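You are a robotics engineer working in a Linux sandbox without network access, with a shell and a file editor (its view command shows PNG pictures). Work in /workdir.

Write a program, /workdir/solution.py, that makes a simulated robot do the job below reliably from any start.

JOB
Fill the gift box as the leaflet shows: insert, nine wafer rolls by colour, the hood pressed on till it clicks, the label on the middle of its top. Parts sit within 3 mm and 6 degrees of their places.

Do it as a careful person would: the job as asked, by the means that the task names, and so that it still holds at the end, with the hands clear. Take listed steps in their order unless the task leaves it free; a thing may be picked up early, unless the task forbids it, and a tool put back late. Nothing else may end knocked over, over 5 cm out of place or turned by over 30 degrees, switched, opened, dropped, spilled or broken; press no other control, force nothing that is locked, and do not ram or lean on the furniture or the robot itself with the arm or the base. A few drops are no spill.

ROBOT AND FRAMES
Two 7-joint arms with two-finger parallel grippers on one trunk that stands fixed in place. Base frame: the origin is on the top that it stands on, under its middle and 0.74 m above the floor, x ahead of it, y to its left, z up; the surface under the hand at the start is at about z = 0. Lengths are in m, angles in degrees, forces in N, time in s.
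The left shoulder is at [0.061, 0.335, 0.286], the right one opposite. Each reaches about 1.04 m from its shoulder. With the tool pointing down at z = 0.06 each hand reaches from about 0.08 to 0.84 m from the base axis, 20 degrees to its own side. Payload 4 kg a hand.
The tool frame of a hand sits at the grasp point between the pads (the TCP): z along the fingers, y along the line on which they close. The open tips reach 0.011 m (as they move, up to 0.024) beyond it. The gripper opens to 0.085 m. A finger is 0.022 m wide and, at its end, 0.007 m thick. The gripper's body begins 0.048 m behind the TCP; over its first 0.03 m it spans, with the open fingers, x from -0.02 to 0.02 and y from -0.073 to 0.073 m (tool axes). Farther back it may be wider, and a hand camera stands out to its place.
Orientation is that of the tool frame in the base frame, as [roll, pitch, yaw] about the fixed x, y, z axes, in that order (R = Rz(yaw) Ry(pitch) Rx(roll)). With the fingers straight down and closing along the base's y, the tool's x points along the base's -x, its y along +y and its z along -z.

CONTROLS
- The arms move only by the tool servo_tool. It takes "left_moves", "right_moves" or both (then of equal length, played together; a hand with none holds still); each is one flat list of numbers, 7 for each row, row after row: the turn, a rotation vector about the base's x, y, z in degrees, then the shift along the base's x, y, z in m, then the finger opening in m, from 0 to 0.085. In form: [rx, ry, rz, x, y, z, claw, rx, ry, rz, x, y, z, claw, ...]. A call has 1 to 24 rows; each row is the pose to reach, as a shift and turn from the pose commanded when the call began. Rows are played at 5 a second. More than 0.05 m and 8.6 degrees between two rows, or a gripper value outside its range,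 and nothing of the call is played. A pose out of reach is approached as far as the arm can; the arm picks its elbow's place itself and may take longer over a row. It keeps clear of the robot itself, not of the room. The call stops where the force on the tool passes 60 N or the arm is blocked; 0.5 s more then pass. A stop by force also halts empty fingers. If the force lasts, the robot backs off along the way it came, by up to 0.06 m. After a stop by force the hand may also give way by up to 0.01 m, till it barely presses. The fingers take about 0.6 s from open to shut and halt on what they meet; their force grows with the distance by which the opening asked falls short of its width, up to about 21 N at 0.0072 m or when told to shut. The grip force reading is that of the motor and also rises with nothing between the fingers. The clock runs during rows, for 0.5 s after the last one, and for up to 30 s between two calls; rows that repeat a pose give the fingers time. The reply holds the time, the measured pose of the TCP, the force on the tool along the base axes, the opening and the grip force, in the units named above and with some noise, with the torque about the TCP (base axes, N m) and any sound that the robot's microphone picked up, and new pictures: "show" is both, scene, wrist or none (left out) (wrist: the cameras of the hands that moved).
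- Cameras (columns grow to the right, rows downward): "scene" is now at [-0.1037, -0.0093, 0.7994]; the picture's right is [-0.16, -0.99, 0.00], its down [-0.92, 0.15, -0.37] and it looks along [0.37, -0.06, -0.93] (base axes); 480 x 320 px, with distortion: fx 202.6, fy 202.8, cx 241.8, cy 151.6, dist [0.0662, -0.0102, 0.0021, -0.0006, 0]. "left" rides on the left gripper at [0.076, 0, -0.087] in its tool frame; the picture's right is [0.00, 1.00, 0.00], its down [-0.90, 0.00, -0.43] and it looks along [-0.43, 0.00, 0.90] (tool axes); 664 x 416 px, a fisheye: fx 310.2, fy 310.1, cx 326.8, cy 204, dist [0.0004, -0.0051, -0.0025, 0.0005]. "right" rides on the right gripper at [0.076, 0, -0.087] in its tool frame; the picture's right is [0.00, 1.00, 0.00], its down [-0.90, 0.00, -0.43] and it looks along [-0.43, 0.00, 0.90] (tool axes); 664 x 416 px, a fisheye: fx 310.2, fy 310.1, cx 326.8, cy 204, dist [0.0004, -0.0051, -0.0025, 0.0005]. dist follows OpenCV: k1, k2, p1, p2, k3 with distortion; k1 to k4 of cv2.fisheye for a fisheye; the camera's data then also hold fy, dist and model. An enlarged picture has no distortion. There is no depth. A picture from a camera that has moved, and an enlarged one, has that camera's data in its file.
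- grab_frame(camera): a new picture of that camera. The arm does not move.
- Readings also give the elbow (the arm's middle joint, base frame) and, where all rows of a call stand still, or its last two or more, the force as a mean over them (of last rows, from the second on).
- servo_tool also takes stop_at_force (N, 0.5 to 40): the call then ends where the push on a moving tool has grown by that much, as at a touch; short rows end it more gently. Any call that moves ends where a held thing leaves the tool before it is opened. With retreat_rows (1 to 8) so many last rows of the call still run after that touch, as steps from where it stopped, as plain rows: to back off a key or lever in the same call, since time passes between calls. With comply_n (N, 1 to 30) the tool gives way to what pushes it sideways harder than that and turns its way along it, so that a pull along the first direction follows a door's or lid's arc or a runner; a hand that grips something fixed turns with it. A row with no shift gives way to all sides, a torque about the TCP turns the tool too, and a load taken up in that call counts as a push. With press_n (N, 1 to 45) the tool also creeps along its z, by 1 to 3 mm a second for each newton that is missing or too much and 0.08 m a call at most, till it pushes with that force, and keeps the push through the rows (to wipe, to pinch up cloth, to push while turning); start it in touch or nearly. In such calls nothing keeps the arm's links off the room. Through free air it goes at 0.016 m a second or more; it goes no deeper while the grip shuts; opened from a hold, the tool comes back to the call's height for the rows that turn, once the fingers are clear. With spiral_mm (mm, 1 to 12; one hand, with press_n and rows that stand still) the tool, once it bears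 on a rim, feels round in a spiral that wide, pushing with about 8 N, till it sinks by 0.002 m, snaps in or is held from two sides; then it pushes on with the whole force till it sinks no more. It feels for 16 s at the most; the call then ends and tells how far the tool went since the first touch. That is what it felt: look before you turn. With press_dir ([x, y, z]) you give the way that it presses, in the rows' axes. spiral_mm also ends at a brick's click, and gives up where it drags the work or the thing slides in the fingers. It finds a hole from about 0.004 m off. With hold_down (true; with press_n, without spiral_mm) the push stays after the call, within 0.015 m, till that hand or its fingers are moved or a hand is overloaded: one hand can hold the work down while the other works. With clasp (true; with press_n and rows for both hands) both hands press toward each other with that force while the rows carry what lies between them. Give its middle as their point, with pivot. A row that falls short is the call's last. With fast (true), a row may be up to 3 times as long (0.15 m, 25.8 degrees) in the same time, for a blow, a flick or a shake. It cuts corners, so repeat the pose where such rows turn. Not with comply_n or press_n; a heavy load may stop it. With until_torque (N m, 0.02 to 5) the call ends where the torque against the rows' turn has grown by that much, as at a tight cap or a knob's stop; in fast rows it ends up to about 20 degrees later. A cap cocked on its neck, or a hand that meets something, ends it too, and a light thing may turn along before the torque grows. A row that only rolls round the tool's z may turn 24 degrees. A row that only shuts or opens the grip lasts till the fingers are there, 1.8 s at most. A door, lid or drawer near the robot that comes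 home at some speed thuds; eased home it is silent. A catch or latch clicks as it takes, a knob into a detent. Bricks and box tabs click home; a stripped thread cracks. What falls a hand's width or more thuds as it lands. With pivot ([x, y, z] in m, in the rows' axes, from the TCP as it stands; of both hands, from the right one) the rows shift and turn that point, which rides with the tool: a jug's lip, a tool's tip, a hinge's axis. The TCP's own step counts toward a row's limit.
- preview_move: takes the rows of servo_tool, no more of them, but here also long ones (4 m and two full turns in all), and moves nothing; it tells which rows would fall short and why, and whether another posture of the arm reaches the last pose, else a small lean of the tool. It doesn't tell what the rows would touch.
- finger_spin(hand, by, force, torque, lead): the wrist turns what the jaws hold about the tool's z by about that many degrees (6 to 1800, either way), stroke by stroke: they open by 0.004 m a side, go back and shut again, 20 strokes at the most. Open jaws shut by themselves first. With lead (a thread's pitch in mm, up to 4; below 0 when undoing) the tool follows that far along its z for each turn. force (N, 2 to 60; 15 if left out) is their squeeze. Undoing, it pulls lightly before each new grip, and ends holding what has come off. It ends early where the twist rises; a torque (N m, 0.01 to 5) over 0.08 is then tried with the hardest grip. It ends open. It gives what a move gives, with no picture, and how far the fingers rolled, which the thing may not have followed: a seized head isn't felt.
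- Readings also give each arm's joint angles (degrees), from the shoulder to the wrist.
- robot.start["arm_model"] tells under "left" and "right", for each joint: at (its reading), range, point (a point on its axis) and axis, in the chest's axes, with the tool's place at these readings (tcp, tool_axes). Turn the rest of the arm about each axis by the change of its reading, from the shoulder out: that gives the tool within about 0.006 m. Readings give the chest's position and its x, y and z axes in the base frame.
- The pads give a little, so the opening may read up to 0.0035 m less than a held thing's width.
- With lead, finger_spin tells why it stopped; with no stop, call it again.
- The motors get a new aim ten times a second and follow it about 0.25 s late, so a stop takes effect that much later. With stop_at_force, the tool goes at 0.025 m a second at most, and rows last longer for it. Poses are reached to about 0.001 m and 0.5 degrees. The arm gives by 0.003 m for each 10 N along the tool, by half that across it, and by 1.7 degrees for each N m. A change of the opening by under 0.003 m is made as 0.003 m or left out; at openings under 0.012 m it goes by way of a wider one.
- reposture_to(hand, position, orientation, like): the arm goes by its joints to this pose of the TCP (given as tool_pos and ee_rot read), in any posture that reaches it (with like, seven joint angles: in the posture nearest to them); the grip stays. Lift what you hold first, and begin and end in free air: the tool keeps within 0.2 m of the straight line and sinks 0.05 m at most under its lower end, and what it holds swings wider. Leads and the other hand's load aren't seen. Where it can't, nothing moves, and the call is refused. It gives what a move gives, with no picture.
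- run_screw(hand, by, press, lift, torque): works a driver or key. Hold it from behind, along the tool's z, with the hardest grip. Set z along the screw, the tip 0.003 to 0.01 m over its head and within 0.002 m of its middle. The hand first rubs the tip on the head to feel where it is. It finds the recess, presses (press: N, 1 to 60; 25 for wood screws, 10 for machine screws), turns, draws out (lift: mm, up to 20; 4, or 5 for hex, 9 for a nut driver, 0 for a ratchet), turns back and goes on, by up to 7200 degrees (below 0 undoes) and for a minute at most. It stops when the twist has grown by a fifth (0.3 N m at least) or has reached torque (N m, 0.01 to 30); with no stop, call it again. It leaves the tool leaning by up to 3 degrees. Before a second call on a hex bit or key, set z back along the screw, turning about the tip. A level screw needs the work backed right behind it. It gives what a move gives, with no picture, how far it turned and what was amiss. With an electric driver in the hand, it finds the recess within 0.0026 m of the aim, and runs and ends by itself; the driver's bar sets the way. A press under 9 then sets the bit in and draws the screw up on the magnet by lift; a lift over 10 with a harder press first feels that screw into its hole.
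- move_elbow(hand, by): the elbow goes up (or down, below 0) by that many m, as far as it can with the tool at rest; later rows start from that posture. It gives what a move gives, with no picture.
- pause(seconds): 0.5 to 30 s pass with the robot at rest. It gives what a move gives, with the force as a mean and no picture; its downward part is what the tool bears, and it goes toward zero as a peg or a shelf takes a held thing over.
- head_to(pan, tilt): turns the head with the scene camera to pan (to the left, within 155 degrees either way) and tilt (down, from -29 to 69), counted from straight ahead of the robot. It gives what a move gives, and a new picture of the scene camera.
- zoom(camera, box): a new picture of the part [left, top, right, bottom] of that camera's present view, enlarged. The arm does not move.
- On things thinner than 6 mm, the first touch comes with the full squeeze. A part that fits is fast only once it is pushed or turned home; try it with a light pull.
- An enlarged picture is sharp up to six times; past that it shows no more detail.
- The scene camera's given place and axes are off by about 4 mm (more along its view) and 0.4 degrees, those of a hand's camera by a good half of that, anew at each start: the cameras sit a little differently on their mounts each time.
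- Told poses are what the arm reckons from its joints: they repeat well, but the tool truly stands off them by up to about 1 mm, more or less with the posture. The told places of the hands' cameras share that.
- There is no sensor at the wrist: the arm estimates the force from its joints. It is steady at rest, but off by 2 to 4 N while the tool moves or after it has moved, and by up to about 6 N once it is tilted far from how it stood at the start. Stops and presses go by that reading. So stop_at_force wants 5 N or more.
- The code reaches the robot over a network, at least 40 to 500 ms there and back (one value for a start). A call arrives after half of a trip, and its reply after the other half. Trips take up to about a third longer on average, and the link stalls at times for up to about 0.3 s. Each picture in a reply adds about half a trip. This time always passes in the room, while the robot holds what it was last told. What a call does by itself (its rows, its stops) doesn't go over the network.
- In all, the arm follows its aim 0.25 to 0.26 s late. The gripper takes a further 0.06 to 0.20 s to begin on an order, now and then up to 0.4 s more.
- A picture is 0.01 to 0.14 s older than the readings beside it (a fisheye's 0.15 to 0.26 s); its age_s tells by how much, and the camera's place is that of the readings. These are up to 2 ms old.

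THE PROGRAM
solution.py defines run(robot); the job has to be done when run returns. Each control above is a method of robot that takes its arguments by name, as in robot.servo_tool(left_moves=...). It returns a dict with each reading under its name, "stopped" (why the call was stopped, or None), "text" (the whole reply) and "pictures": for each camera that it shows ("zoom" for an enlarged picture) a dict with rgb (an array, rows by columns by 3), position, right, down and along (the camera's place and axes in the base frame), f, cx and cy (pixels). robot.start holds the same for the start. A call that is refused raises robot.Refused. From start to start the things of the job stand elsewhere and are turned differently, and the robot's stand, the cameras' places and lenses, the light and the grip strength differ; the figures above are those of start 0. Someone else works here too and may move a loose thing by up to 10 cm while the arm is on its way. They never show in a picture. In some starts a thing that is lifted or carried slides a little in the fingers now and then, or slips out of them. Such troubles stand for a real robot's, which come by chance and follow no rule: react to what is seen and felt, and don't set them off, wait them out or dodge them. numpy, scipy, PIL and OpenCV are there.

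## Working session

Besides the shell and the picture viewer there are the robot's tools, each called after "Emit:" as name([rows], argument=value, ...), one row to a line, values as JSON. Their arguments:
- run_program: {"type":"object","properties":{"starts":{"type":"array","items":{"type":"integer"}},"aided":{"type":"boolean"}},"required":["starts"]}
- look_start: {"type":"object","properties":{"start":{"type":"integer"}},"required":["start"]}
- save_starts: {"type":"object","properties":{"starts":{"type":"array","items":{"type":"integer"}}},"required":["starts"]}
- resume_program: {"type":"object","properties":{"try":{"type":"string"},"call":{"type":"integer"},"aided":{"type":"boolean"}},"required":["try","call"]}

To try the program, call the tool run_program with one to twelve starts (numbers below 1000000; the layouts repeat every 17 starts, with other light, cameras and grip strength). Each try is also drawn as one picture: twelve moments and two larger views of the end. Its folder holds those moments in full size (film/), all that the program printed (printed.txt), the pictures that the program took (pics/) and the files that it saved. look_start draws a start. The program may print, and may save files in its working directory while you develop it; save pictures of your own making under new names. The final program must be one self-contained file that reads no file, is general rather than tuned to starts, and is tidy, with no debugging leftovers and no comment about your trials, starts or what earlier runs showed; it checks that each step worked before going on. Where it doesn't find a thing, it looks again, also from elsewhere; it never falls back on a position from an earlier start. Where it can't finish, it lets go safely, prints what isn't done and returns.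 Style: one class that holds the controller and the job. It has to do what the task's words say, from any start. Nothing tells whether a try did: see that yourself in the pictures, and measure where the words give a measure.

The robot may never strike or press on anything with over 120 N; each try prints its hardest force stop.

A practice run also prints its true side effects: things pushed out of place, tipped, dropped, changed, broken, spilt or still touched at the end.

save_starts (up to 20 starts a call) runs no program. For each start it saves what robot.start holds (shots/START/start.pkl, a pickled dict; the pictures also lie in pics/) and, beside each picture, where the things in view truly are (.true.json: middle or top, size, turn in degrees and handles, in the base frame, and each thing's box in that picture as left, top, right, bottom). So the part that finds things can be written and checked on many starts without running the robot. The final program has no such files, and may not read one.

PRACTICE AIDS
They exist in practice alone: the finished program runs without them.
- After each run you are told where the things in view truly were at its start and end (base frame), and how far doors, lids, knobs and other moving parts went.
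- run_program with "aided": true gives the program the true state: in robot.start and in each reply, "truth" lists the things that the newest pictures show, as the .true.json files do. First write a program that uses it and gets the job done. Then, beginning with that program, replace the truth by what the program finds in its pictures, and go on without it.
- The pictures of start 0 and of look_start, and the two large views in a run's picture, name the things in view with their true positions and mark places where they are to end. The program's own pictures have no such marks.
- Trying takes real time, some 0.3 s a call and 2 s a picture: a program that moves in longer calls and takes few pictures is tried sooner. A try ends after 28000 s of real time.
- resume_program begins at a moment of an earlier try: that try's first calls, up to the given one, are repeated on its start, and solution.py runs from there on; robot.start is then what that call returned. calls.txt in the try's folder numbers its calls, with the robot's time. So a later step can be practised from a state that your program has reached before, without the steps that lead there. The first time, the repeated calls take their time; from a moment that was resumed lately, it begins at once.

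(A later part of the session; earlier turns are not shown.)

```bash
cd /workdir && cat dev/parts/c_vision.py
```

```text
    # ------------------------------------------------------------------ pictures

    def camera_pose(self, picture):
        pose = np.eye(4)
        axes = np.stack([picture['right'], picture['down'], picture['along']], 1)
        pose[:3, :3] = Rotation.from_matrix(axes).as_matrix()
        pose[:3, 3] = picture['position']
        return pose

    def look(self, camera, points):
        """An enlarged picture that takes in these points, as far as the camera sees them."""
        lens = self.lens[camera]
        eye = self.camera_pose(lens) if camera == 'scene' else self.tool(camera) @ self.mount[camera]
        local = carry(inv(eye), points)
        off = np.hypot(local[:, 0], local[:, 1]) + 1e-9
        angle = np.arctan2(off, local[:, 2])
        spread = angle if lens.get('model') == 'fisheye' else np.tan(angle) * (1 + lens['dist'][0] * np.tan(angle) ** 2)
        size = np.array(lens['rgb'].shape[1::-1])
        places = np.clip(local[:, :2] * (lens['f'] * spread / off)[:, None] + (lens['cx'], lens['cy']), 0, size)
        span = np.minimum(max(np.ptp(places, axis=0).max() + 8, size[0] / 6), size)
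        corner = np.clip((places.min(0) + places.max(0) - span) / 2, 0, size - span)
        reply = self.call('zoom', camera=camera, box=[int(v) for v in (*corner, *(corner + span))])
        shot = self.develop(camera, reply['pictures']['zoom'], points)
        if camera != 'scene':
            self.hide(shot, moved(self.tool(camera), self.hand_balls(self.reading[camera + '_finger_gap'])[:FINGERS]))
        return shot

    def develop(self, camera, picture, points):
        """Turn a picture into tones that are zero on the bare table, whatever the light."""
        shot = SimpleNamespace(camera=camera, told=self.camera_pose(picture), f=picture['f'],
                               centre=np.array([picture['cx'], picture['cy']]))
        if camera in HANDS:
            shot.told[:3, 3] = (self.tool(camera) @ self.mount[camera])[:3, 3]
        logs = np.log(picture['rgb'].astype(np.float32) + 4)
        shot.hidden = np.zeros(logs.shape[:2], np.float32)
        shot.glare = cv2.dilate((picture['rgb'].min(2) > 205).astype(np.float32), np.ones((5, 5)))
        shot.tone = np.dstack([logs[..., 0] - logs[..., 1], logs[..., 1] - logs[..., 2], logs.mean(2)])
        if camera not in self.table_tone:
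            ground = np.linspace(points.min(0), points.max(0), 40)
            tones = self.sample(shot, np.array([(x, y, 0) for x in ground[:, 0] for y in ground[:, 1]]))
            tones = tones[np.isfinite(tones[:, 0])]
            off = norm((tones - np.median(tones, 0)) * (1, 1, 0.2), axis=1)
            self.table_tone[camera] = np.median(tones[off <= np.median(off)], 0)
        shot.tone -= self.table_tone[camera]
        # In bright light, warm things lose their red first; it is restored from their yellow.
        lost = np.maximum(0.5 * shot.tone[..., 1] - shot.tone[..., 0], 0)
        shot.tone[..., 0] += lost * ramp(picture['rgb'][..., 0].astype(np.float32), 235, 250)
        return shot

    def eye(self, shot):
        """Where the camera truly was for this picture."""
        return shot.told @ self.trim[shot.camera]

    def project(self, shot, points, eye=None):
        eye = self.eye(shot) if eye is None else eye
        local = (points - eye[:3, 3]) @ eye[:3, :3]
        return local[..., :2] / np.maximum(local[..., 2:], 1e-3) * shot.f + shot.centre

    def pixels(self, image, places):
        """The image at these places; not-a-number outside it."""
        grid = places.astype(np.float32).reshape(len(places), -1, 2)
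        values = cv2.remap(image, grid, None, cv2.INTER_LINEAR, borderValue=[np.nan] * 4)
        return values.reshape(places.shape[:-1] + image.shape[2:])

    def sample(self, shot, points):
        return self.pixels(shot.tone, self.project(shot, points))

    def hide(self, shot, balls):
        """Mark what these balls (x, y, z, radius) cover, so that no edge is sought there."""
        eye = self.eye(shot)
        balls = balls[(balls[:, :3] - eye[:3, 3]) @ eye[:3, 2] > 0.02]
        radii = balls[:, 3] * shot.f / ((balls[:, :3] - eye[:3, 3]) @ eye[:3, 2])
        for place, radius in zip(self.project(shot, balls[:, :3]), radii):
            cv2.circle(shot.hidden, (int(place[0]), int(place[1])), int(radius), 1.0, -1)

    def hide_solid(self, shot, corners):
        """Mark what the solid between these corners covers."""
        places = np.clip(self.project(shot, corners), -20000, 20000).astype(np.int32)
        cv2.fillConvexPoly(shot.hidden, cv2.convexHull(places), 1.0)

    # ------------------------------------------------------------------ finding things

    def likeness(self, colour, tone):
        """How much a tone looks like this colour, from 0 to 1."""
        red, yellow, light = np.moveaxis(tone, -1, 0)
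        if colour == 'pink':
            return ramp(red, 0.35, 0.5) * ramp(red - 1.6 * yellow, 0.1, 0.3)
        if colour == 'green':
            return ramp(-red, 0.06, 0.15) * ramp(yellow, 0.25, 0.45)
        if colour == 'chocolate':
            return ramp(red, 0.2, 0.32) * ramp(-light, 0.35, 0.6) * ramp(red - 0.6 * yellow, 0, 0.1) \
                * ramp(2.6 * yellow - red, -0.1, 0.1)
        if colour == 'orange':
            return ramp(red, 0.2, 0.3) * ramp(yellow, 0.3, 0.45) * ramp(light, -0.75, -0.5)
        return ramp(yellow, 0.12, 0.3) * ramp(red, 0.0, 0.08) * ramp(light, -1.2, -0.8)

    def stencils(self, name, x, y):
        """A thing seen from above, as layers: height, evidence, where it is high, where it is low."""
        radius = np.hypot(x, y)
        length, width, height = SIZE.get(name, (0, 0, 0))
        rim = np.maximum(abs(x) - length / 2, abs(y) - width / 2)

        def colour(kind):
            return lambda tone: self.likeness(kind, tone)

        def brightness(tone):
            return ramp(tone @ BLUE, -0.45, 0.3)

        def thin_gold(tone):
            warmth = np.minimum(tone[..., 1] + np.minimum(tone[..., 0], 0), 0.4)
            return ramp(cv2.morphologyEx(warmth, cv2.MORPH_TOPHAT, np.ones((5, 5))), 0.03, 0.13)

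        def paper(tone):
            return ramp(np.maximum(tone[..., 2], np.minimum(tone[..., 1], 0.2)), -0.1, 0.25)

        if name == 'base':
            return [(0.014, colour('gold'), rim < 0, abs(rim - 0.008) < 0.008)]
        if name == 'insert':
            holes = np.array([np.hypot(x - a, y - b) for a, b in HOLES])
            if len(self.filled) == len(HOLES):
                pink, green = (holes[list(FILLING[kind])].min(0) < 0.006 for kind in ('pink', 'green'))
                return [(height + up, lambda tone: ramp(tone[..., 0] - tone[..., 1], -0.12, 0.12), pink, green)
                        for up in (0.03, 0.04, 0.05)]
            face = (rim < -0.001) & (holes.min(0) > 0.010)
            layers = [(height, brightness, face, low) for low in (holes.min(0) < 0.007, abs(rim - 0.005) < 0.003)]
            for kind, indices in FILLING.items():
                if self.filled & set(indices):
                    tops = holes[list(self.filled & set(indices))].min(0) < 0.007
                    layers.append((height + ROLL_SHOWS - 0.01, colour(kind), tops, abs(rim - 0.015) < 0.01))
            return layers
        if name == 'hood':
            return [(0.0015, thin_gold, abs(rim + 0.001) < 0.0012, abs(abs(rim + 0.001) - 0.007) < 0.002)]
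        if name == 'rack':
            return [(0.02, lambda tone: ramp(abs(tone[..., 0]) + tone[..., 1], 0.15, 0.35),
                     abs(rim + 0.015) < 0.01, abs(rim - 0.015) < 0.01)]
        if name == 'label':
            return [(0, colour('orange'), abs(radius - 0.017) < 0.006, abs(radius - 0.03) < 0.004)]
        if name == 'block':
            disc = np.hypot(x, y - LABEL_ON_BLOCK[1])
            return [(height, colour('orange'), abs(disc - 0.017) < 0.006, abs(disc - 0.03) < 0.004),
                    (height, lambda tone: ramp(tone[..., 2], 0.03, 0.2) * ramp(tone[..., 1], 0.5, 0.35),
                     (rim < -0.006) & (disc > 0.026), (abs(rim - 0.004) < 0.006) | (disc < 0.022))]
        if name == 'leaflet':
            return [(0, paper, (rim < 0) & (y < -0.04), (rim > 0.003) & (rim < 0.025) & (y < -0.07))]
        face = abs(radius - 0.0058) < 0.0012
        return [(0, colour(name), face, abs(radius - 0.011) < 0.002),
                (0, lambda tone: ramp(tone[..., 2], -2.6, -0.6), face, radius < 0.0033)]

    def search(self, shots, name, around, reach, yaws):
        """Slide a thing's stencils over the plane of the pose around: the best pose, and its score up to 1."""
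        half = max(SIZE[name][:2]) * 0.6 + 0.03 if name in SIZE else 0.036
        cell = {'leaflet': 0.005, 'rack': 0.003}.get(name, 0.0015 if name in SIZE else 0.0005)
        edge, count = int(half / cell), (np.ones(2) * reach / cell).astype(int)
        steps = [np.arange(-edge - n, edge + n + 1) * cell for n in count]
        plane = np.dstack([*np.meshgrid(*steps, indexing='ij'), np.zeros((len(steps[0]), len(steps[1])))])
        u, v = np.meshgrid(*[np.arange(-edge, edge + 1) * cell] * 2, indexing='ij')
        views, best, barred = {}, (-1.0, None), False
        if name == 'hood':                       # the base's rim looks like the hood's band
            spots = carry(inv(self.at['base']) @ around, plane[edge:-edge, edge:-edge])
            barred = (abs(spots[..., :2]) < np.array(SIZE['base'][:2]) / 2 + 0.025).all(2)
        for yaw in yaws:
            c, s = np.cos(np.radians(yaw)), np.sin(np.radians(yaw))
            layers, total = self.stencils(name, c * u + s * v, c * v - s * u), -1.0 * barred
            for index, (height, evidence, high, low) in enumerate(layers):
                if index not in views:
                    layer = carry(around, plane + (0, 0, height))
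                    tones = np.array([self.top_view(shot, layer, cell) for shot in shots])
                    tone = np.nansum(tones, 0) / np.maximum(np.isfinite(tones).sum(0), 1)
                    views[index] = evidence(tone.astype(np.float32)).astype(np.float32)
                stencil = (high / high.sum() - low / low.sum()).astype(np.float32)
                total = total + cv2.matchTemplate(views[index], stencil, cv2.TM_CCORR) / len(layers)
            place = np.unravel_index(total.argmax(), total.shape)
            if total[place] > best[0]:
                best = (float(total[place]), around @ frame(np.r_[(place - count) * cell, 0], yaw))
        return best[1], best[0]

    def top_view(self, shot, plane, cell):
        distance = norm(plane.mean((0, 1)) - shot.told[:3, 3])
        blurred = cv2.GaussianBlur(shot.tone, None, 0.35 * cell * shot.f / distance)
        blurred[shot.hidden > 0.5] = np.nan
        return self.pixels(blurred, self.project(shot, plane))

    # ------------------------------------------------------------------ measuring things

    def outline(self, name, eye):
        """A thing's sharp edges as seen from eye: points, tangents, and the tone that falls to their right."""
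        facing = np.degrees(np.arctan2(eye[1], eye[0]))
        if name == 'base':
            profile = [(0.0006, 0.0003), (0.0001, 0.0093), (0.0005, 0.0099), (0.0025, 0.0196), (0.003, 0.02)]
            return [(*edge, WARM) for edge in sides(*SIZE[name][:2], profile, eye)]
        if name == 'insert':
            length, width, height = SIZE[name]
            holes = [arc((*hole, height), HOLE_RADIUS, 345, 0) for hole in HOLES]
            return [(*edge, BLUE) for edge in holes + sides(length, width, [(0, height)], eye)]
        if name == 'filling':
            edges = []
            for colour, index in ((colour, index) for colour in FILLING for index in FILLING[colour]):
                top = np.r_[HOLES[index], SIZE['insert'][2] + ROLL_SHOWS]
                away = np.degrees(np.arctan2(*(top - eye)[1::-1]))
                edges += [(*arc(top, ROLL_BORE, 330, 0, 12), LIGHT),
                          (*arc(top, ROLL_RADIUS, away - 90, away + 90, 10), HUE[colour])]
            return edges
        if name == 'hood':
            return [(*edge, WARM) for inset, sense in ((0, 1), (0.0015, -1))
                    for edge in sides(*SIZE[name][:2], [(inset, 0), (inset, 0.0048)], eye, sense)]
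        if name == 'label':
            return [(*arc((0, 0, 0), LABEL_RADIUS, 0, 354, 60), WARM)]
        if name == 'block':
            liner = [line((0.03, -0.015, 0.046), (0.03, 0.023, 0.046), 14),
                     line((0.027, 0.026, 0.046), (-0.027, 0.026, 0.046), 14),
                     line((-0.03, 0.023, 0.046), (-0.03, -0.015, 0.046), 14)]
            return [(*arc(LABEL_ON_BLOCK, LABEL_RADIUS, 0, 354, 60), WARM)] + [(*edge, LIGHT) for edge in liner]
        far_rim = arc((0, 0, 0), ROLL_RADIUS, facing + 110, facing + 250, 14 if name == 'roll top' else 24)
        bore = (*arc((0, 0, 0), ROLL_BORE, 345, 0), LIGHT)
        if name == 'roll top':
            return [(*far_rim, None), bore]
        left, right = arc((0, 0, 0), ROLL_RADIUS, facing - 85, facing + 85, 2)[0]
        high, low = (0, 0, 0.025), (0, 0, ROLL_LENGTH - 0.002)
        foot = arc((0, 0, -ROLL_LENGTH), ROLL_RADIUS, facing - 65, facing + 65)
        return [bore] + [(*edge, HUE[name]) for edge in
                         (far_rim, line(left - high, left - low, 12), foot, line(right - low, right - high, 12))]

    def contrast(self, change, look):
        """How far a change of tone goes in the way looked for; with no such way, in any."""
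        return norm(change * (1.5, 1, 0.5), axis=-1) if look is None else change @ look

    def scan(self, shot, name, poses):
        """For each of many poses, how well a thing's outline runs along the picture's edges, from 0 to 1."""
        eye, turns, scores = self.eye(shot), poses[:, :3, :3].transpose(0, 2, 1), []
        tone = cv2.GaussianBlur(shot.tone, None, 1.5)
        tone[shot.hidden > 0.5] = np.nan
        for points, tangents, look in self.outline(name, carry(inv(poses[len(poses) // 2]), eye[:3, 3])):
            spots = points @ turns + poses[:, None, :3, 3]
            places = self.project(shot, spots)
            along = self.project(shot, spots + 1e-4 * tangents @ turns) - places
            width = 0.0007 * shot.f / norm(spots - eye[:3, 3], axis=2, keepdims=True)
            normal = along[..., ::-1] * (-1, 1) * width / norm(along, axis=2, keepdims=True)
            fall = self.contrast(self.pixels(tone, places - normal) - self.pixels(tone, places + normal), look)
            scores.append(np.nan_to_num(np.clip(fall / 0.2, -0.5, 1)))
        return np.concatenate(scores, 1).mean(1)

    def scan_level(self, shot, name, pose, reach, turn):
        """Scan level shifts and turns of a pose, coarsely and then finely. Returns the best pose and its score."""
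        for steps, yaws in ((np.arange(-reach, reach + 1e-6, 0.001), np.arange(-turn, turn + 0.1)),
                            (np.linspace(-0.001, 0.001, 9), np.linspace(-0.6, 0.6, 5))):
            poses = np.tile([pose @ frame(yaw=yaw) for yaw in yaws], (len(steps) ** 2, 1, 1))
            poses[:, :2, 3] += np.repeat(list(product(steps, steps)), len(yaws), 0)
            scores = self.scan(shot, name, poses)
            pose = poses[scores.argmax()]
        return pose, scores.max()

    def edge_points(self, shot, eye, points, tangents, look, reach):
        """Seek an edge across each of these points: where it lies, its normal, and whether it is clear."""
        places = self.project(shot, points, eye)
        along = self.project(shot, points + 1e-4 * tangents, eye) - places
        along /= norm(along, axis=1, keepdims=True) + 1e-12
        normal = along[:, ::-1] * (-1, 1)
        scale = shot.f / np.median((points - eye[:3, 3]) @ eye[:3, 2])
        blur = max(1.0, 0.12 * reach * scale)
        span = np.ceil(reach * scale + 1)
        steps = np.arange(-span - 2 * blur, span + 2 * blur, 0.5)
        across = places[:, None] + steps[:, None] * normal[:, None]
        tones = np.mean([self.pixels(shot.tone, across + k * along[:, None]) for k in (-3, -1.5, 0, 1.5, 3)], 0)
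        seen = np.isfinite(tones).all((1, 2)) & (self.pixels(shot.hidden, places) < 0.5)
        slope = 5 * blur * gaussian_filter1d(np.nan_to_num(tones), 2 * blur, axis=1, order=1, mode='nearest')
        response = self.contrast(-slope, look)
        peak = (response[:, 1:-1] >= response[:, :-2]) & (response[:, 1:-1] >= response[:, 2:])
        favour = np.where(abs(steps) <= span, 1 - 0.5 * (steps / span) ** 2, 0)[1:-1]
        index = (response[:, 1:-1] * peak * favour).argmax(1) + 1
        before, strength, after = (response[np.arange(len(points)), index + k] for k in (-1, 0, 1))
        offset = steps[index] + 0.25 * (before - after) / np.minimum(before - 2 * strength + after, -1e-9)
        clear = seen & (strength > 0.05) & (abs(offset) <= span)
        return places + offset[:, None] * normal, normal, scale, seen, clear

    def fit(self, shots, name, pose, slack, reach=0.004, calibrate=False):
        """Move a thing's pose until its outline lies on the pictures' edges.

        slack tells how far it may plausibly be off along and about its own axes (m, degrees). With
        calibrate, the camera's place on its mount is fitted too; so is the width of a gripped roll.
        Returns the pose and the share of the outline in view that found its edge.
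        """
        slack = np.r_[slack[:3], np.radians(slack[3:]), np.repeat((0.003, 0.002), 3) * calibrate, 0.1 * (name in HUE)]
        free = np.flatnonzero(slack)

        def unpack(values):
            full = np.zeros(13)
            full[free] = values * slack[free]
            squashed = pose @ twist(full[:6]) * (1, 1 + full[12], 1, 1)
            return squashed, [self.eye(shot) @ twist(full[6:12]) for shot in shots]

        def misses(values):
            thing, eyes = unpack(values)
            return np.concatenate([
                ((found - self.project(shot, carry(thing, points), eye)) * normal).sum(1) / scale
                for shot, eye, (points, found, normal, scale) in zip(shots, eyes, marks)])

        def cost(values):
            miss = misses(values)
            robust = np.sign(miss) * tolerance * np.sqrt(np.log1p((miss / tolerance) ** 2))
            return np.r_[robust / (2 * tolerance), values]

        values = np.zeros(len(free))
        for span in (reach, 0.6 * reach, max(0.3 * reach, 0.0009), 0.0007):
            (thing, eyes), marks, in_view, tolerance = unpack(values), [], 0, span / 5
            for shot, eye in zip(shots, eyes):
                pieces = []
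                for points, tangents, look in self.outline(name, carry(inv(thing), eye[:3, 3])):
                    found, normal, scale, seen, clear = self.edge_points(
                        shot, eye, carry(thing, points), tangents @ thing[:3, :3].T, look, span)
                    pieces.append((points[clear], found[clear], normal[clear], np.full(clear.sum(), scale)))
                    if name == 'hood':
                        seen &= clear | ~(self.pixels(shot.glare, found) > 0.5)
                    in_view += seen.sum()
                marks.append([np.concatenate(column) for column in zip(*pieces)])
            if sum(len(mark[0]) for mark in marks) < 15:
                return pose, 0.0
            values = least_squares(cost, values, method='lm', diff_step=1e-4, xtol=1e-5).x
        thing, eyes = unpack(values)
        thing[:3, 1] /= norm(thing[:3, 1])
        share = float((abs(misses(values)) < 0.0004).sum() / in_view)
        if calibrate and share > 0.6:
            self.trim[shots[0].camera] = inv(shots[0].told) @ eyes[0]
        return thing, share

    def best_fit(self, shot, name, guesses, slack, reach):
        """Fit from these guesses, the likeliest first, till one fits well. Returns the best pose and its share."""
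        best = (guesses[0], 0.0)
        for rank, guess in enumerate(guesses):
            doubt = 0.03 * np.sqrt(rank)
            if best[1] < 0.85 - doubt:
                pose, share = self.fit([shot], name, guess, slack, reach)
                best = max(best, (pose, share - doubt), key=lambda choice: choice[1])
        return best

    def colour_under(self, shot, top):
        """The colour of the roll that stands with its top at this place, or None if there is none."""
        tones = self.sample(shot, top + np.array(list(product((-0.003, 0.003), (-0.003, 0.003),
                                                              np.linspace(-0.035, -0.012, 6)))))
        votes = {colour: np.nanmean(np.r_[self.likeness(colour, tones), 0]) for colour in FILLING}
        colour = max(votes, key=votes.get)
        return colour if votes[colour] > 0.3 else None

    def rack_colours(self, shot, rack):
        return [self.colour_under(shot, carry(rack, (*slot, ROLL_TOP))) for slot in SLOTS]
```

```bash
cd /workdir && sed -n 1,430p dev/parts/d_job.py
```

```text
    # ------------------------------------------------------------------ knowing where things are

    def corners(self, name, pose, margin=0.0):
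        length, width, height = SIZE[name]
        return carry(pose, list(product((-length / 2 - margin, length / 2 + margin), (-width / 2 - margin, width / 2 + margin),
                                        (0, 0.02 if name == 'hood' else height))))

    def balls(self, name):
        """Balls that cover a thing that can be carried, in its own frame. A roll's origin is its top."""
        if name in FILLING:
            return chain((0, 0, -0.002), (0, 0, 0.008 - ROLL_LENGTH), 0.0088, 14)
        if name == 'label':
            return np.c_[arc((0, 0, 0), LABEL_RADIUS - 0.003, 0, 330, 12)[0], np.full(12, 0.003)]
        if name == 'block':
            feet = [(x, y, 0.012, 0.012) for x, y in product((-0.026, 0, 0.026), (-0.021, 0, 0.021))]
            return np.r_[feet, moved(frame(LABEL_ON_BLOCK), self.balls('label'))]
        length, width, height = SIZE[name]
        radius = min(width, height) / 2
        return np.concatenate([chain((radius / 2 - length / 2, y, z), (length / 2 - radius / 2, y, z), radius, 12)
                               for y in {radius - width / 2, width / 2 - radius} for z in {radius, height - radius}])

    def hole(self, index):
        """The pose of a hole's mouth."""
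        return self.at['insert'] @ frame((*HOLES[index], SIZE['insert'][2]))

    def note(self, name, pose):
        """Note where a thing is; what has been put together moves as one."""
        joined = ['base'] + [part for part in SEAT if part in self.done]
        if name in joined and name in self.at:
            change = pose @ inv(self.at[name])
            self.at.update({part: change @ self.at[part] for part in joined})
        self.at[name] = pose

    def survey(self):
        """Find the things with the head camera, the arms out of its way."""
        for hand in HANDS:
            self.park(hand)
        wanted = {'base': range(0, 180, 3), 'insert': range(0, 360, 3), 'hood': range(0, 180, 2),
                  'rack': range(-135, -45, 3), 'block': range(0, 360, 6)}
        for name, hidden in (('base', 'insert' in self.done), ('hood', 'hood' in self.done), ('block', self.peeled)):
            if hidden:
                del wanted[name]
        for pan, tilt in ((0, 60), (15, 66), (-15, 54)):
            self.lens['scene'] = self.call('head_to', pan=pan, tilt=tilt)['pictures']['scene']
            shots = [self.look('scene', np.array(list(product((0.08, 0.56), (y - 0.24, y + 0.24), (0,)))))
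                     for y in (0, -0.34, 0.34)]
            for name, yaws in list(wanted.items()):
                if name == 'hood' and 'base' not in self.at:
                    continue
                middle = frame((0.31, 0, SEAT[name] if name in self.done else 0))
                pose = self.search(shots, name, middle, (0.23, 0.5), yaws)[0]
                close = self.look('scene', self.corners(name, pose, 0.04))
                pose, score = self.search([close], name, pose, 0.01, range(-4, 5))
                if score > self.sure(name):
                    self.note(name, pose)
                    del wanted[name]
                    if name == 'rack':
                        self.stock = self.rack_colours(close, pose)
            if 'leaflet' not in self.at:
                shot = self.look('scene', np.array(list(product((0.35, 0.8), (-0.45, 0.45), (0,)))))
                self.at['leaflet'] = self.search([shot], 'leaflet', frame((0.62, 0, 0)), (0.2, 0.3), range(-123, -56, 3))[0]
            if not wanted:
                return
        missing = [name for name in wanted if name not in self.at]
        if missing:
            raise RuntimeError('not found: ' + ', '.join(missing))

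    def sure(self, name):
        """The least score at which a thing counts as found; a few rolls make the insert harder to tell."""
        return SURE[name] * (0.6 if name == 'insert' and 0 < len(self.filled) < len(HOLES) else 1)

    def fit_insert(self, shot, pose, slack):
        """Fit the insert's outline where the rolls in it leave it in view.

        That outline is faint under the hood, so a full insert is first told by the tops of its rolls.
        """
        full = len(self.filled) == len(HOLES)
        if full:
            pose, score = self.scan_level(shot, 'filling', pose, 3 * slack[0], 2 * slack[5] + 1)
        view = SimpleNamespace(**{**vars(shot), 'hidden': shot.hidden.copy()})
        for index in self.filled:
            shaft = chain((*HOLES[index], 0.042), (*HOLES[index], 0.086), 0.0105, 9)
            self.hide(view, moved(pose, shaft))
        fitted, share = self.fit([view], 'insert', pose, slack, 0.0015 if full else 0.004)
        return (fitted if share > 0.7 else pose, 2.4 * score) if full else (fitted, share)

    def measure(self, hand, name, shot=None, wide=True):
        """Measure a standing thing from where the hand is, seeking it all around if it has been moved."""
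        guess = self.at[name]
        level = frame(guess[:3, 3], yaw_of(guess))
        for reach, turn in ((0.03, 12), (0.13, 180 if name in ('insert', 'block') else 90))[:1 + wide]:
            if shot is None or reach > 0.1:
                shot = self.look(hand, self.corners(name, guess, reach - 0.005))
            pose, score = self.search([shot], name, level, reach, range(-turn, turn + 1, 2 if name == 'hood' else 3))
            if score < 0.8 * self.sure(name):
                continue
            share, slack = 1, (0.005, 0.005, 0, 0, 0, 3)
            if name == 'rack':
                self.stock = self.rack_colours(shot, pose)
            elif name == 'insert':
                pose, share = self.fit_insert(shot, pose, slack)
            elif hand in self.calibrated:
                pose, share = self.fit([shot], name, pose, slack)
            if share > 0.42:
                return self.note(name, pose)
        raise RuntimeError(f'the {name} is not where it was')

    def measure_box(self, hand, shot):
        """Measure the box in a picture. Returns whether it was still about where it was thought to be."""
        before = self.at['base']
        if 'insert' not in self.done:
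            self.measure(hand, 'base', shot)
        else:
            level = frame((*self.at['insert'][:2, 3], SEAT['insert']), yaw_of(self.at['insert']))
            pose, share = self.fit_insert(shot, level, (0.003, 0.003, 0.0003, 0, 0, 1.5))
            if share > 0.6:
                self.note('insert', pose)
            else:
                self.measure(hand, 'insert', shot)
        distance, angle = apart(before, self.at['base'])
        return distance < 0.012 and angle < 4

    def view_from_above(self, hand, name, height=0.15, twists=(0, 60, -60, 120, -120)):
        """Bring the hand's camera over a thing; twists are the wrist's angles to choose from."""
        self.park(OTHER[hand])
        place = self.at[name][:3, 3] * (1, 1, 0)
        heading = np.degrees(np.arctan2(*(place - self.arm[hand].shoulder)[1::-1]))
        views = [frame(place + (0, 0, z), heading + 180 + turn) @ DOWN
                 for z in (height, height + 0.07) for turn in twists]
        costs = [self.effort(hand, view, OPEN, rise=0) + rank for rank, view in enumerate(views)]
        self.go(hand, views[int(np.argmin(costs))], OPEN)

    def calibrate(self, hand):
        """Fit the camera's true place on the hand from three views of the base."""
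        shots, places = [], []
        for turn, height in ((0, 0.2), (120, 0.14), (-120, 0.14)):
            self.view_from_above(hand, 'base', height, (turn, turn + 20, turn - 20))
            shots.append(self.look(hand, self.corners('base', self.at['base'], 0.03)))
            self.measure(hand, 'base', shots[-1])
            places.append(self.at['base'])
        if max(apart(places[0], place)[0] for place in places) > 0.015:
            raise RuntimeError('the base was moved meanwhile')
        self.at['base'], share = self.fit(shots, 'base', places[0], (0.005, 0.005, 0, 0, 0, 3), 0.007, True)
        if share < 0.7:
            raise RuntimeError(f'the {hand} camera could not be calibrated')
        self.calibrated.add(hand)

    # ------------------------------------------------------------------ holding things

    def take(self, hand, name, pose):
        """Note the pose of a thing that the hand holds, and where it was first taken."""
        home = self.held[hand].home if self.held[hand] else pose
        self.homes.setdefault(name, home)
        self.held[hand] = SimpleNamespace(name=name, inside=inv(self.tool(hand)) @ pose, home=home)
        self.load[hand] = moved(self.held[hand].inside, self.balls(name))

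    def holds(self, hand):
        """Whether the thing taken is still between the fingers. A roll is too soft to be felt, the label too thin."""
        name = self.held[hand] and self.held[hand].name
        if name in FILLING:
            return self.fit_held(hand, self.look(hand, moved(self.tool(hand), self.load[hand])[:, :3]))
        return name == 'label' or name and self.reading[hand + '_finger_gap'] > self.claw[hand] + 0.001

    def fit_held(self, hand, shot):
        """Measure how the held thing sits in the fingers, where it may have slid or swung. Returns whether it does."""
        name, pads = self.held[hand].name, self.tool(hand) @ frame((0, 0, self.tip(self.claw[hand]) - 0.007))
        swings, slides = np.arange(-15, 15.1, 0.5), np.arange(-14, 14.1) * 0.001
        swung = np.array([pads @ frame(pitch=swing) @ inv(pads) @ self.held_pose(hand) for swing in swings])
        guesses = (np.array([frame((0, 0, slide)) for slide in slides])[:, None] @ swung).reshape(-1, 4, 4)
        doubt = (4 * abs(slides)[:, None] + 0.003 * abs(swings)).ravel()
        guess = guesses[(self.scan(shot, name, guesses) - doubt).argmax()]
        if name in FILLING:
            pose, share = self.fit([shot], name, guess, (0.0005, 0.001, 0.001, 1, 1.5, 0), 0.002)
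        else:
            pose, share = self.best_fit(shot, name, [guess, self.held_pose(hand)], (0.004, 0.002, 0.003, 0.5, 3, 1), 0.004)
        if share > 0.48:
            self.take(hand, name, pose)
        return share > 0.48

    def held_pose(self, hand):
        return self.tool(hand) @ self.held[hand].inside

    def tool_for(self, hand, pose):
        """The tool's pose that brings the held thing to this pose."""
        return pose @ inv(self.held[hand].inside)

    def pick(self, hand, name, hold, width, squeeze):
        """Grip a standing thing by this hold. Returns False, and leaves it, if it is found to have been moved."""
        claw, planned = width + 0.014, self.at[name]
        self.park(OTHER[hand])
        self.go(hand, self.aloft(hand, planned @ hold, OPEN), OPEN)
        self.shunned.append((hand, planned @ hold))
        self.measure(hand, name)
        if name == 'insert' and apart(planned, self.at['hood'])[0] < 0.2:
            with suppress(RuntimeError):
                self.measure(hand, 'hood', wide=False)
        if apart(planned, self.at[name])[0] > 0.02 or self.effort(hand, self.at[name] @ hold, claw, (name,)) > 400:
            return False
        planned = self.at[name]
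        self.glide(hand, raised(planned @ hold, 0.045), claw=min(claw + 0.008, OPEN), step=0.02)
        self.measure(hand, name)
        if apart(planned, self.at[name])[0] > 0.004:
            return False
        self.glide(hand, raised(self.at[name] @ hold, 0.04), claw=claw)
        if self.move(hand, self.at[name] @ hold, step=0.005, stop_at_force=10):
            raise RuntimeError(f'the fingers met something on the way to the {name}')
        self.grip(hand, width - squeeze)
        self.take(hand, name, self.at[name])
        if not self.holds(hand):
            raise RuntimeError(f'the fingers closed on nothing instead of the {name}')
        del self.at[name], self.shunned[-1]
        return True

    def release(self, hand, claw):
        self.grip(hand, claw)
        self.held[hand], self.load[hand] = None, np.zeros((0, 4))

    def free_spot(self, hand):
        """A pose on the table, near where the held part came from, with room for the fingers around it."""
        held, best = self.held[hand], (np.inf, None)
        things = [box for name, box in self.obstacles().items() if name != 'table']
        for radius in (0, 0.02, 0.04, 0.06, 0.09):
            for offset in arc((0, 0, 0), radius, 0, 330, 12 if radius else 1)[0]:
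                spot = frame(held.home[:3, 3] * (1, 1, 0) + offset, yaw_of(held.home))
                gaps = np.array([clearance(moved(spot, self.balls(held.name)), *box) for box in things])
                cost = 400 * radius + 2000 * (ramp(gaps, 0.05, 0) ** 2).sum()
                if cost < best[0]:
                    cost += self.effort(hand, self.tool_for(hand, spot), self.claw[hand], ('table',))
                    best = cheapest((best, (cost, spot)))
        return held.home if best[1] is None else best[1]

    def put_down(self, hand):
        """Set the held thing down safely: a part on the table, a roll or the label where it came from."""
        held = self.held[hand]
        spot = self.free_spot(hand) if held.name in SEAT else held.home
        self.go(hand, self.aloft(hand, self.tool_for(hand, spot), self.claw[hand]))
        self.move(hand, self.tool_for(hand, raised(spot, 0.0015)), step=0.005, stop_at_force=7)
        if held.name in SEAT:
            self.at[held.name] = spot
        self.release(hand, self.claw[hand] + 0.015)
        self.rise(hand)

    # ------------------------------------------------------------------ insert and hood

    def hold_on(self, name, yaw, lean, offset):
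        """The tool's pose, in the part's own frame, that holds the insert or hood across its width."""
        _, width, height = SIZE[name]
        depth = {'insert': 0.0115, 'hood': 0.028}[name] - 0.011 * abs(np.sin(np.radians(lean)))
        return self.pinch(frame((offset, 0, height - depth)), yaw, lean, width)

    def seat(self, name, turn):
        return self.at['base'] @ frame((0, 0, SEAT[name]), turn)

    def plan_part(self, name):
        """Choose the hand, its hold and the way round in which the part goes onto the base; None if none does."""
        claw, best = SIZE[name][1] + 0.014, (400, None)
        touch = (name, 'base', 'filling', 'insert') if name == 'hood' else (name, 'base')
        offsets = (0, 0.012, -0.012, 0.025, -0.025, 0.04, -0.04, 0.055, -0.055)
        for hand in HANDS:
            rival = self.parked(OTHER[hand])
            for offset, lean, yaw in product(offsets, (0, 8, -8, 15, -15, 22, 30, 38), (0, 180)):
                cost = abs(lean) + 600 * abs(offset)
                if cost < best[0]:
                    hold = self.hold_on(name, yaw, lean, offset)
                    cost += self.effort(hand, self.at[name] @ hold, claw, (name,), rival)
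                    for turn in (0, 180) if cost < best[0] else ():
                        total = cost + self.effort(hand, self.seat(name, turn) @ hold, claw, touch, rival)
                        if total < best[0]:
                            best = (total, (hand, hold, turn))
        return best[1]

    def fetch_part(self, name):
        """Pick up the insert or hood. Returns the hand, and the way round in which the part is to go."""
        for _ in range(5):
            plan = self.plan_part(name)
            if plan is None and name == 'insert':
                self.put_down(self.fetch_part('hood')[0])
                plan = self.plan_part(name)
            if plan is None:
                raise RuntimeError(f'no hand can take the {name}')
            hand, hold, turn = plan
            if self.pick(hand, name, hold, SIZE[name][1], SQUEEZE):
                self.glide(hand, raised(self.tool(hand), 0.02), step=0.008, rest=0)
                return hand, turn
        raise RuntimeError(f'the {name} does not stay in its place')

    def see_part(self, hand):
        """Measure the held part and the box in one picture. Returns whether both are about as expected."""
        name, pose = self.held[hand].name, self.held_pose(hand)
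        shot = self.look(hand, np.r_[self.corners(name, pose, 0.005), self.corners('base', self.at['base'], 0.01)])
        if not self.holds(hand):
            raise RuntimeError(f'the {name} has slipped out')
        if not self.fit_held(hand, shot):
            self.shunned.append((hand, self.tool(hand)))
            return False
        if name == 'insert':
            self.hide_solid(shot, self.corners(name, self.held_pose(hand), 0.002))
        return self.measure_box(hand, shot)

    def aim_part(self, hand, turn):
        """Hold the part beside the box, where both are seen: best not over the rack, whose wood hides edges."""
        def view(side, askew):
            beside = self.seat(name, turn) @ frame((0, side * (0.1 if name == 'insert' else 0.13), 0), askew)
            pose = self.aloft(hand, self.tool_for(hand, beside), claw)
            over_rack = norm((pose - self.at['rack'])[:2, 3]) < 0.15
            return self.effort(hand, pose, claw, rise=0) + 40 * over_rack + 3 * abs(askew), pose

        name, claw = self.held[hand].name, self.claw[hand]
        for _ in range(4):
            self.go(hand, cheapest(view(*choice) for choice in product((1, -1), (0, 15, -15, 30, -30)))[1])
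            if self.see_part(hand):
                over = self.aloft(hand, self.tool_for(hand, self.seat(name, turn)), claw)
                return self.glide(hand, over, step=0.02)
        raise RuntimeError(f'the {name} cannot be lined up with the box')

    def feel(self, hand, *poses, step=0.0015):
        """Take the held thing gently through these poses. Returns whether it got to the last one."""
        way = [self.tool_for(hand, pose) for pose in poses]
        self.move(hand, *way, step=step, stop_at_force=7)
        return apart(self.tool(hand), way[-1])[0] < 0.002

    def lower_part(self, hand, turn):
        """Dip one end of the held part past the base's rim, bring it against the wall, and let the other follow."""
        name = self.held[hand].name
        end = frame((SIZE[name][0] / 2, 0, 0))
        way = [self.seat(name, turn) @ end @ frame((along, 0, height), pitch=tilt) @ inv(end)
               for along, height, tilt in DIP[name]]
        self.glide(hand, self.tool_for(hand, way[0]), step=0.015)
        self.note('base', shifted(self.at['base'], DIP[name][-1][0] * way[-1][:3, 0]))
        return self.feel(hand, *way[1:])

    def place_insert(self):
        hand, turn = self.fetch_part('insert')
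        for _ in range(3):
            self.aim_part(hand, turn)
            if self.lower_part(hand, turn):
                break
        else:
            raise RuntimeError('the insert does not go into the base')
        self.release(hand, SIZE['insert'][1] + 0.012)
        self.glide(hand, raised(self.tool(hand), 0.09), step=0.02)
        self.grip(hand, OPEN)
        shot = self.look(hand, self.corners('base', self.at['base'], 0.02))
        pose, share = self.fit_insert(shot, self.seat('insert', turn), (0.003, 0.003, 0.003, 2, 2, 2))
        self.hide_solid(shot, self.corners('insert', pose, 0.0007))
        self.at['base'] = self.fit([shot], 'base', self.at['base'], (0.002, 0.002, 0, 0, 0, 1), 0.003)[0]
        distance, angle = apart(pose, self.seat('insert', turn))
        if share < 0.65 or distance > 0.003 or angle > 3:
            raise RuntimeError('the insert does not sit in the base')
        self.at['insert'] = frame((*pose[:2, 3], SEAT['insert']), yaw_of(pose))

    def place_hood(self):
        hand, turn = self.fetch_part('hood')
        self.clicked = False
        for _ in range(3):
            self.aim_part(hand, turn)
            if self.feel(hand, raised(self.seat('hood', turn), 0.032), step=0.005) \
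                    and self.see_part(hand) and self.lower_part(hand, turn):
                break
        else:
            raise RuntimeError('the hood does not go over the base')
        self.release(hand, SIZE['hood'][1] + 0.014)
        self.at['hood'] = self.seat('hood', turn)

    def hood_top(self, heading=0):
        return self.at['hood'] @ frame((0, 0, SIZE['hood'][2]), heading)

    def hover(self):
        """Bring a shut hand over the hood's middle and measure the box. Returns the hand and its hold there."""
        for _ in range(3):
            top, choices = self.hood_top(), []
            for hand, lean, yaw in product(HANDS, (0, 8, -8, 15, -15), range(0, 360, 45)):
                hold = self.pinch(np.eye(4), yaw, lean, 0)
                distance, angle = apart(top @ hold, self.tool(hand))
                effort = self.effort(hand, top @ hold, 0, ('hood', 'filling'), self.parked(OTHER[hand]), 0.07)
                choices.append((effort + abs(lean) + 50 * distance + 0.03 * angle, hand, hold))
            _, hand, hold = cheapest(choices)
            self.park(OTHER[hand])
            self.go(hand, raised(top @ hold, 0.07), 0)
            shot = self.look(hand, self.corners('base', self.at['base'], 0.01))
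            if 'label' in self.done:
                self.hide_solid(shot, carry(top, self.balls('label')[:, :3] * 1.4))
            if self.measure_box(hand, shot):
                return hand, hold
        raise RuntimeError('the box does not stay in its place')

    def press_hood(self):
        hand, hold = self.hover()
        spot = self.hood_top() @ hold
        self.glide(hand, raised(spot, 0.018), step=0.01)
        self.move(hand, spot, step=0.002, stop_at_force=5)
        if self.tool(hand)[2, 3] > spot[2, 3] + 0.004:
            raise RuntimeError('the hood stands too high')
        for force, step in ((18, 0.0015), (28, 0.0016), (38, 0.002), (40, 0.004)):
            self.move(hand, raised(spot, -0.0009 * force), step=step, stop_at_force=force)
            self.move(hand, raised(spot, 0.004), step=0.005)
            if self.clicked:
                return
        raise RuntimeError('the hood did not click')

    # ------------------------------------------------------------------ rolls

    def plan_roll(self, colour):
        """Choose a roll of this colour, a hole for it, the hand, and the hand's poses on the roll."""
        best = (500, None)
        slot = next((slot for slot, kind in enumerate(self.stock) if kind == colour), None)
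        if slot is None:
            raise RuntimeError(f'no {colour} roll is left in the rack')
        top = frame(carry(self.at['rack'], (*SLOTS[slot], ROLL_TOP)))
        holes = [index for index in FILLING[colour] if index not in self.filled]
        for hand, lean in product(('right', 'left'), (0, 8, -8, 14, 20, 25, 30)):
            cost = abs(lean) + 60 * (hand == 'left')
            if cost > best[0]:
                continue
            rival = self.parked(OTHER[hand])
            hold = self.pinch(frame((0.005 * np.tan(np.radians(lean)), 0, -0.014 + 0.0001 * abs(lean))), 0, lean, 0)
            picks = [(self.effort(hand, top @ frame(yaw=yaw) @ hold, 0.03, ('stock',), rival), yaw) for yaw in range(0, 360, 15)]
            for index, turn in product(holes, (90, -90)):
                inward = turn * HOLES[index][1] > 0
                goal = self.hole(index) @ frame((0, 0, 0.058), turn)
                total = cost + self.effort(hand, goal @ hold, 0.02, ('filling',), rival) + inward * (6 + abs(lean))
                if total < best[0]:
                    wrist = self.posture(hand, goal @ hold, 0.02, ('filling',), rival)[1][6]
                    for effort, yaw in picks:
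                        if total + effort < best[0]:
                            swing = min(abs(q[6] - wrist) for q in self.inverse(hand, top @ frame(yaw=yaw) @ hold))
                            if total + effort + 0.02 * swing < best[0]:
                                best = (total + effort + 0.02 * swing, (hand, slot, yaw, hold, index, turn))
        if best[1] is None:
```

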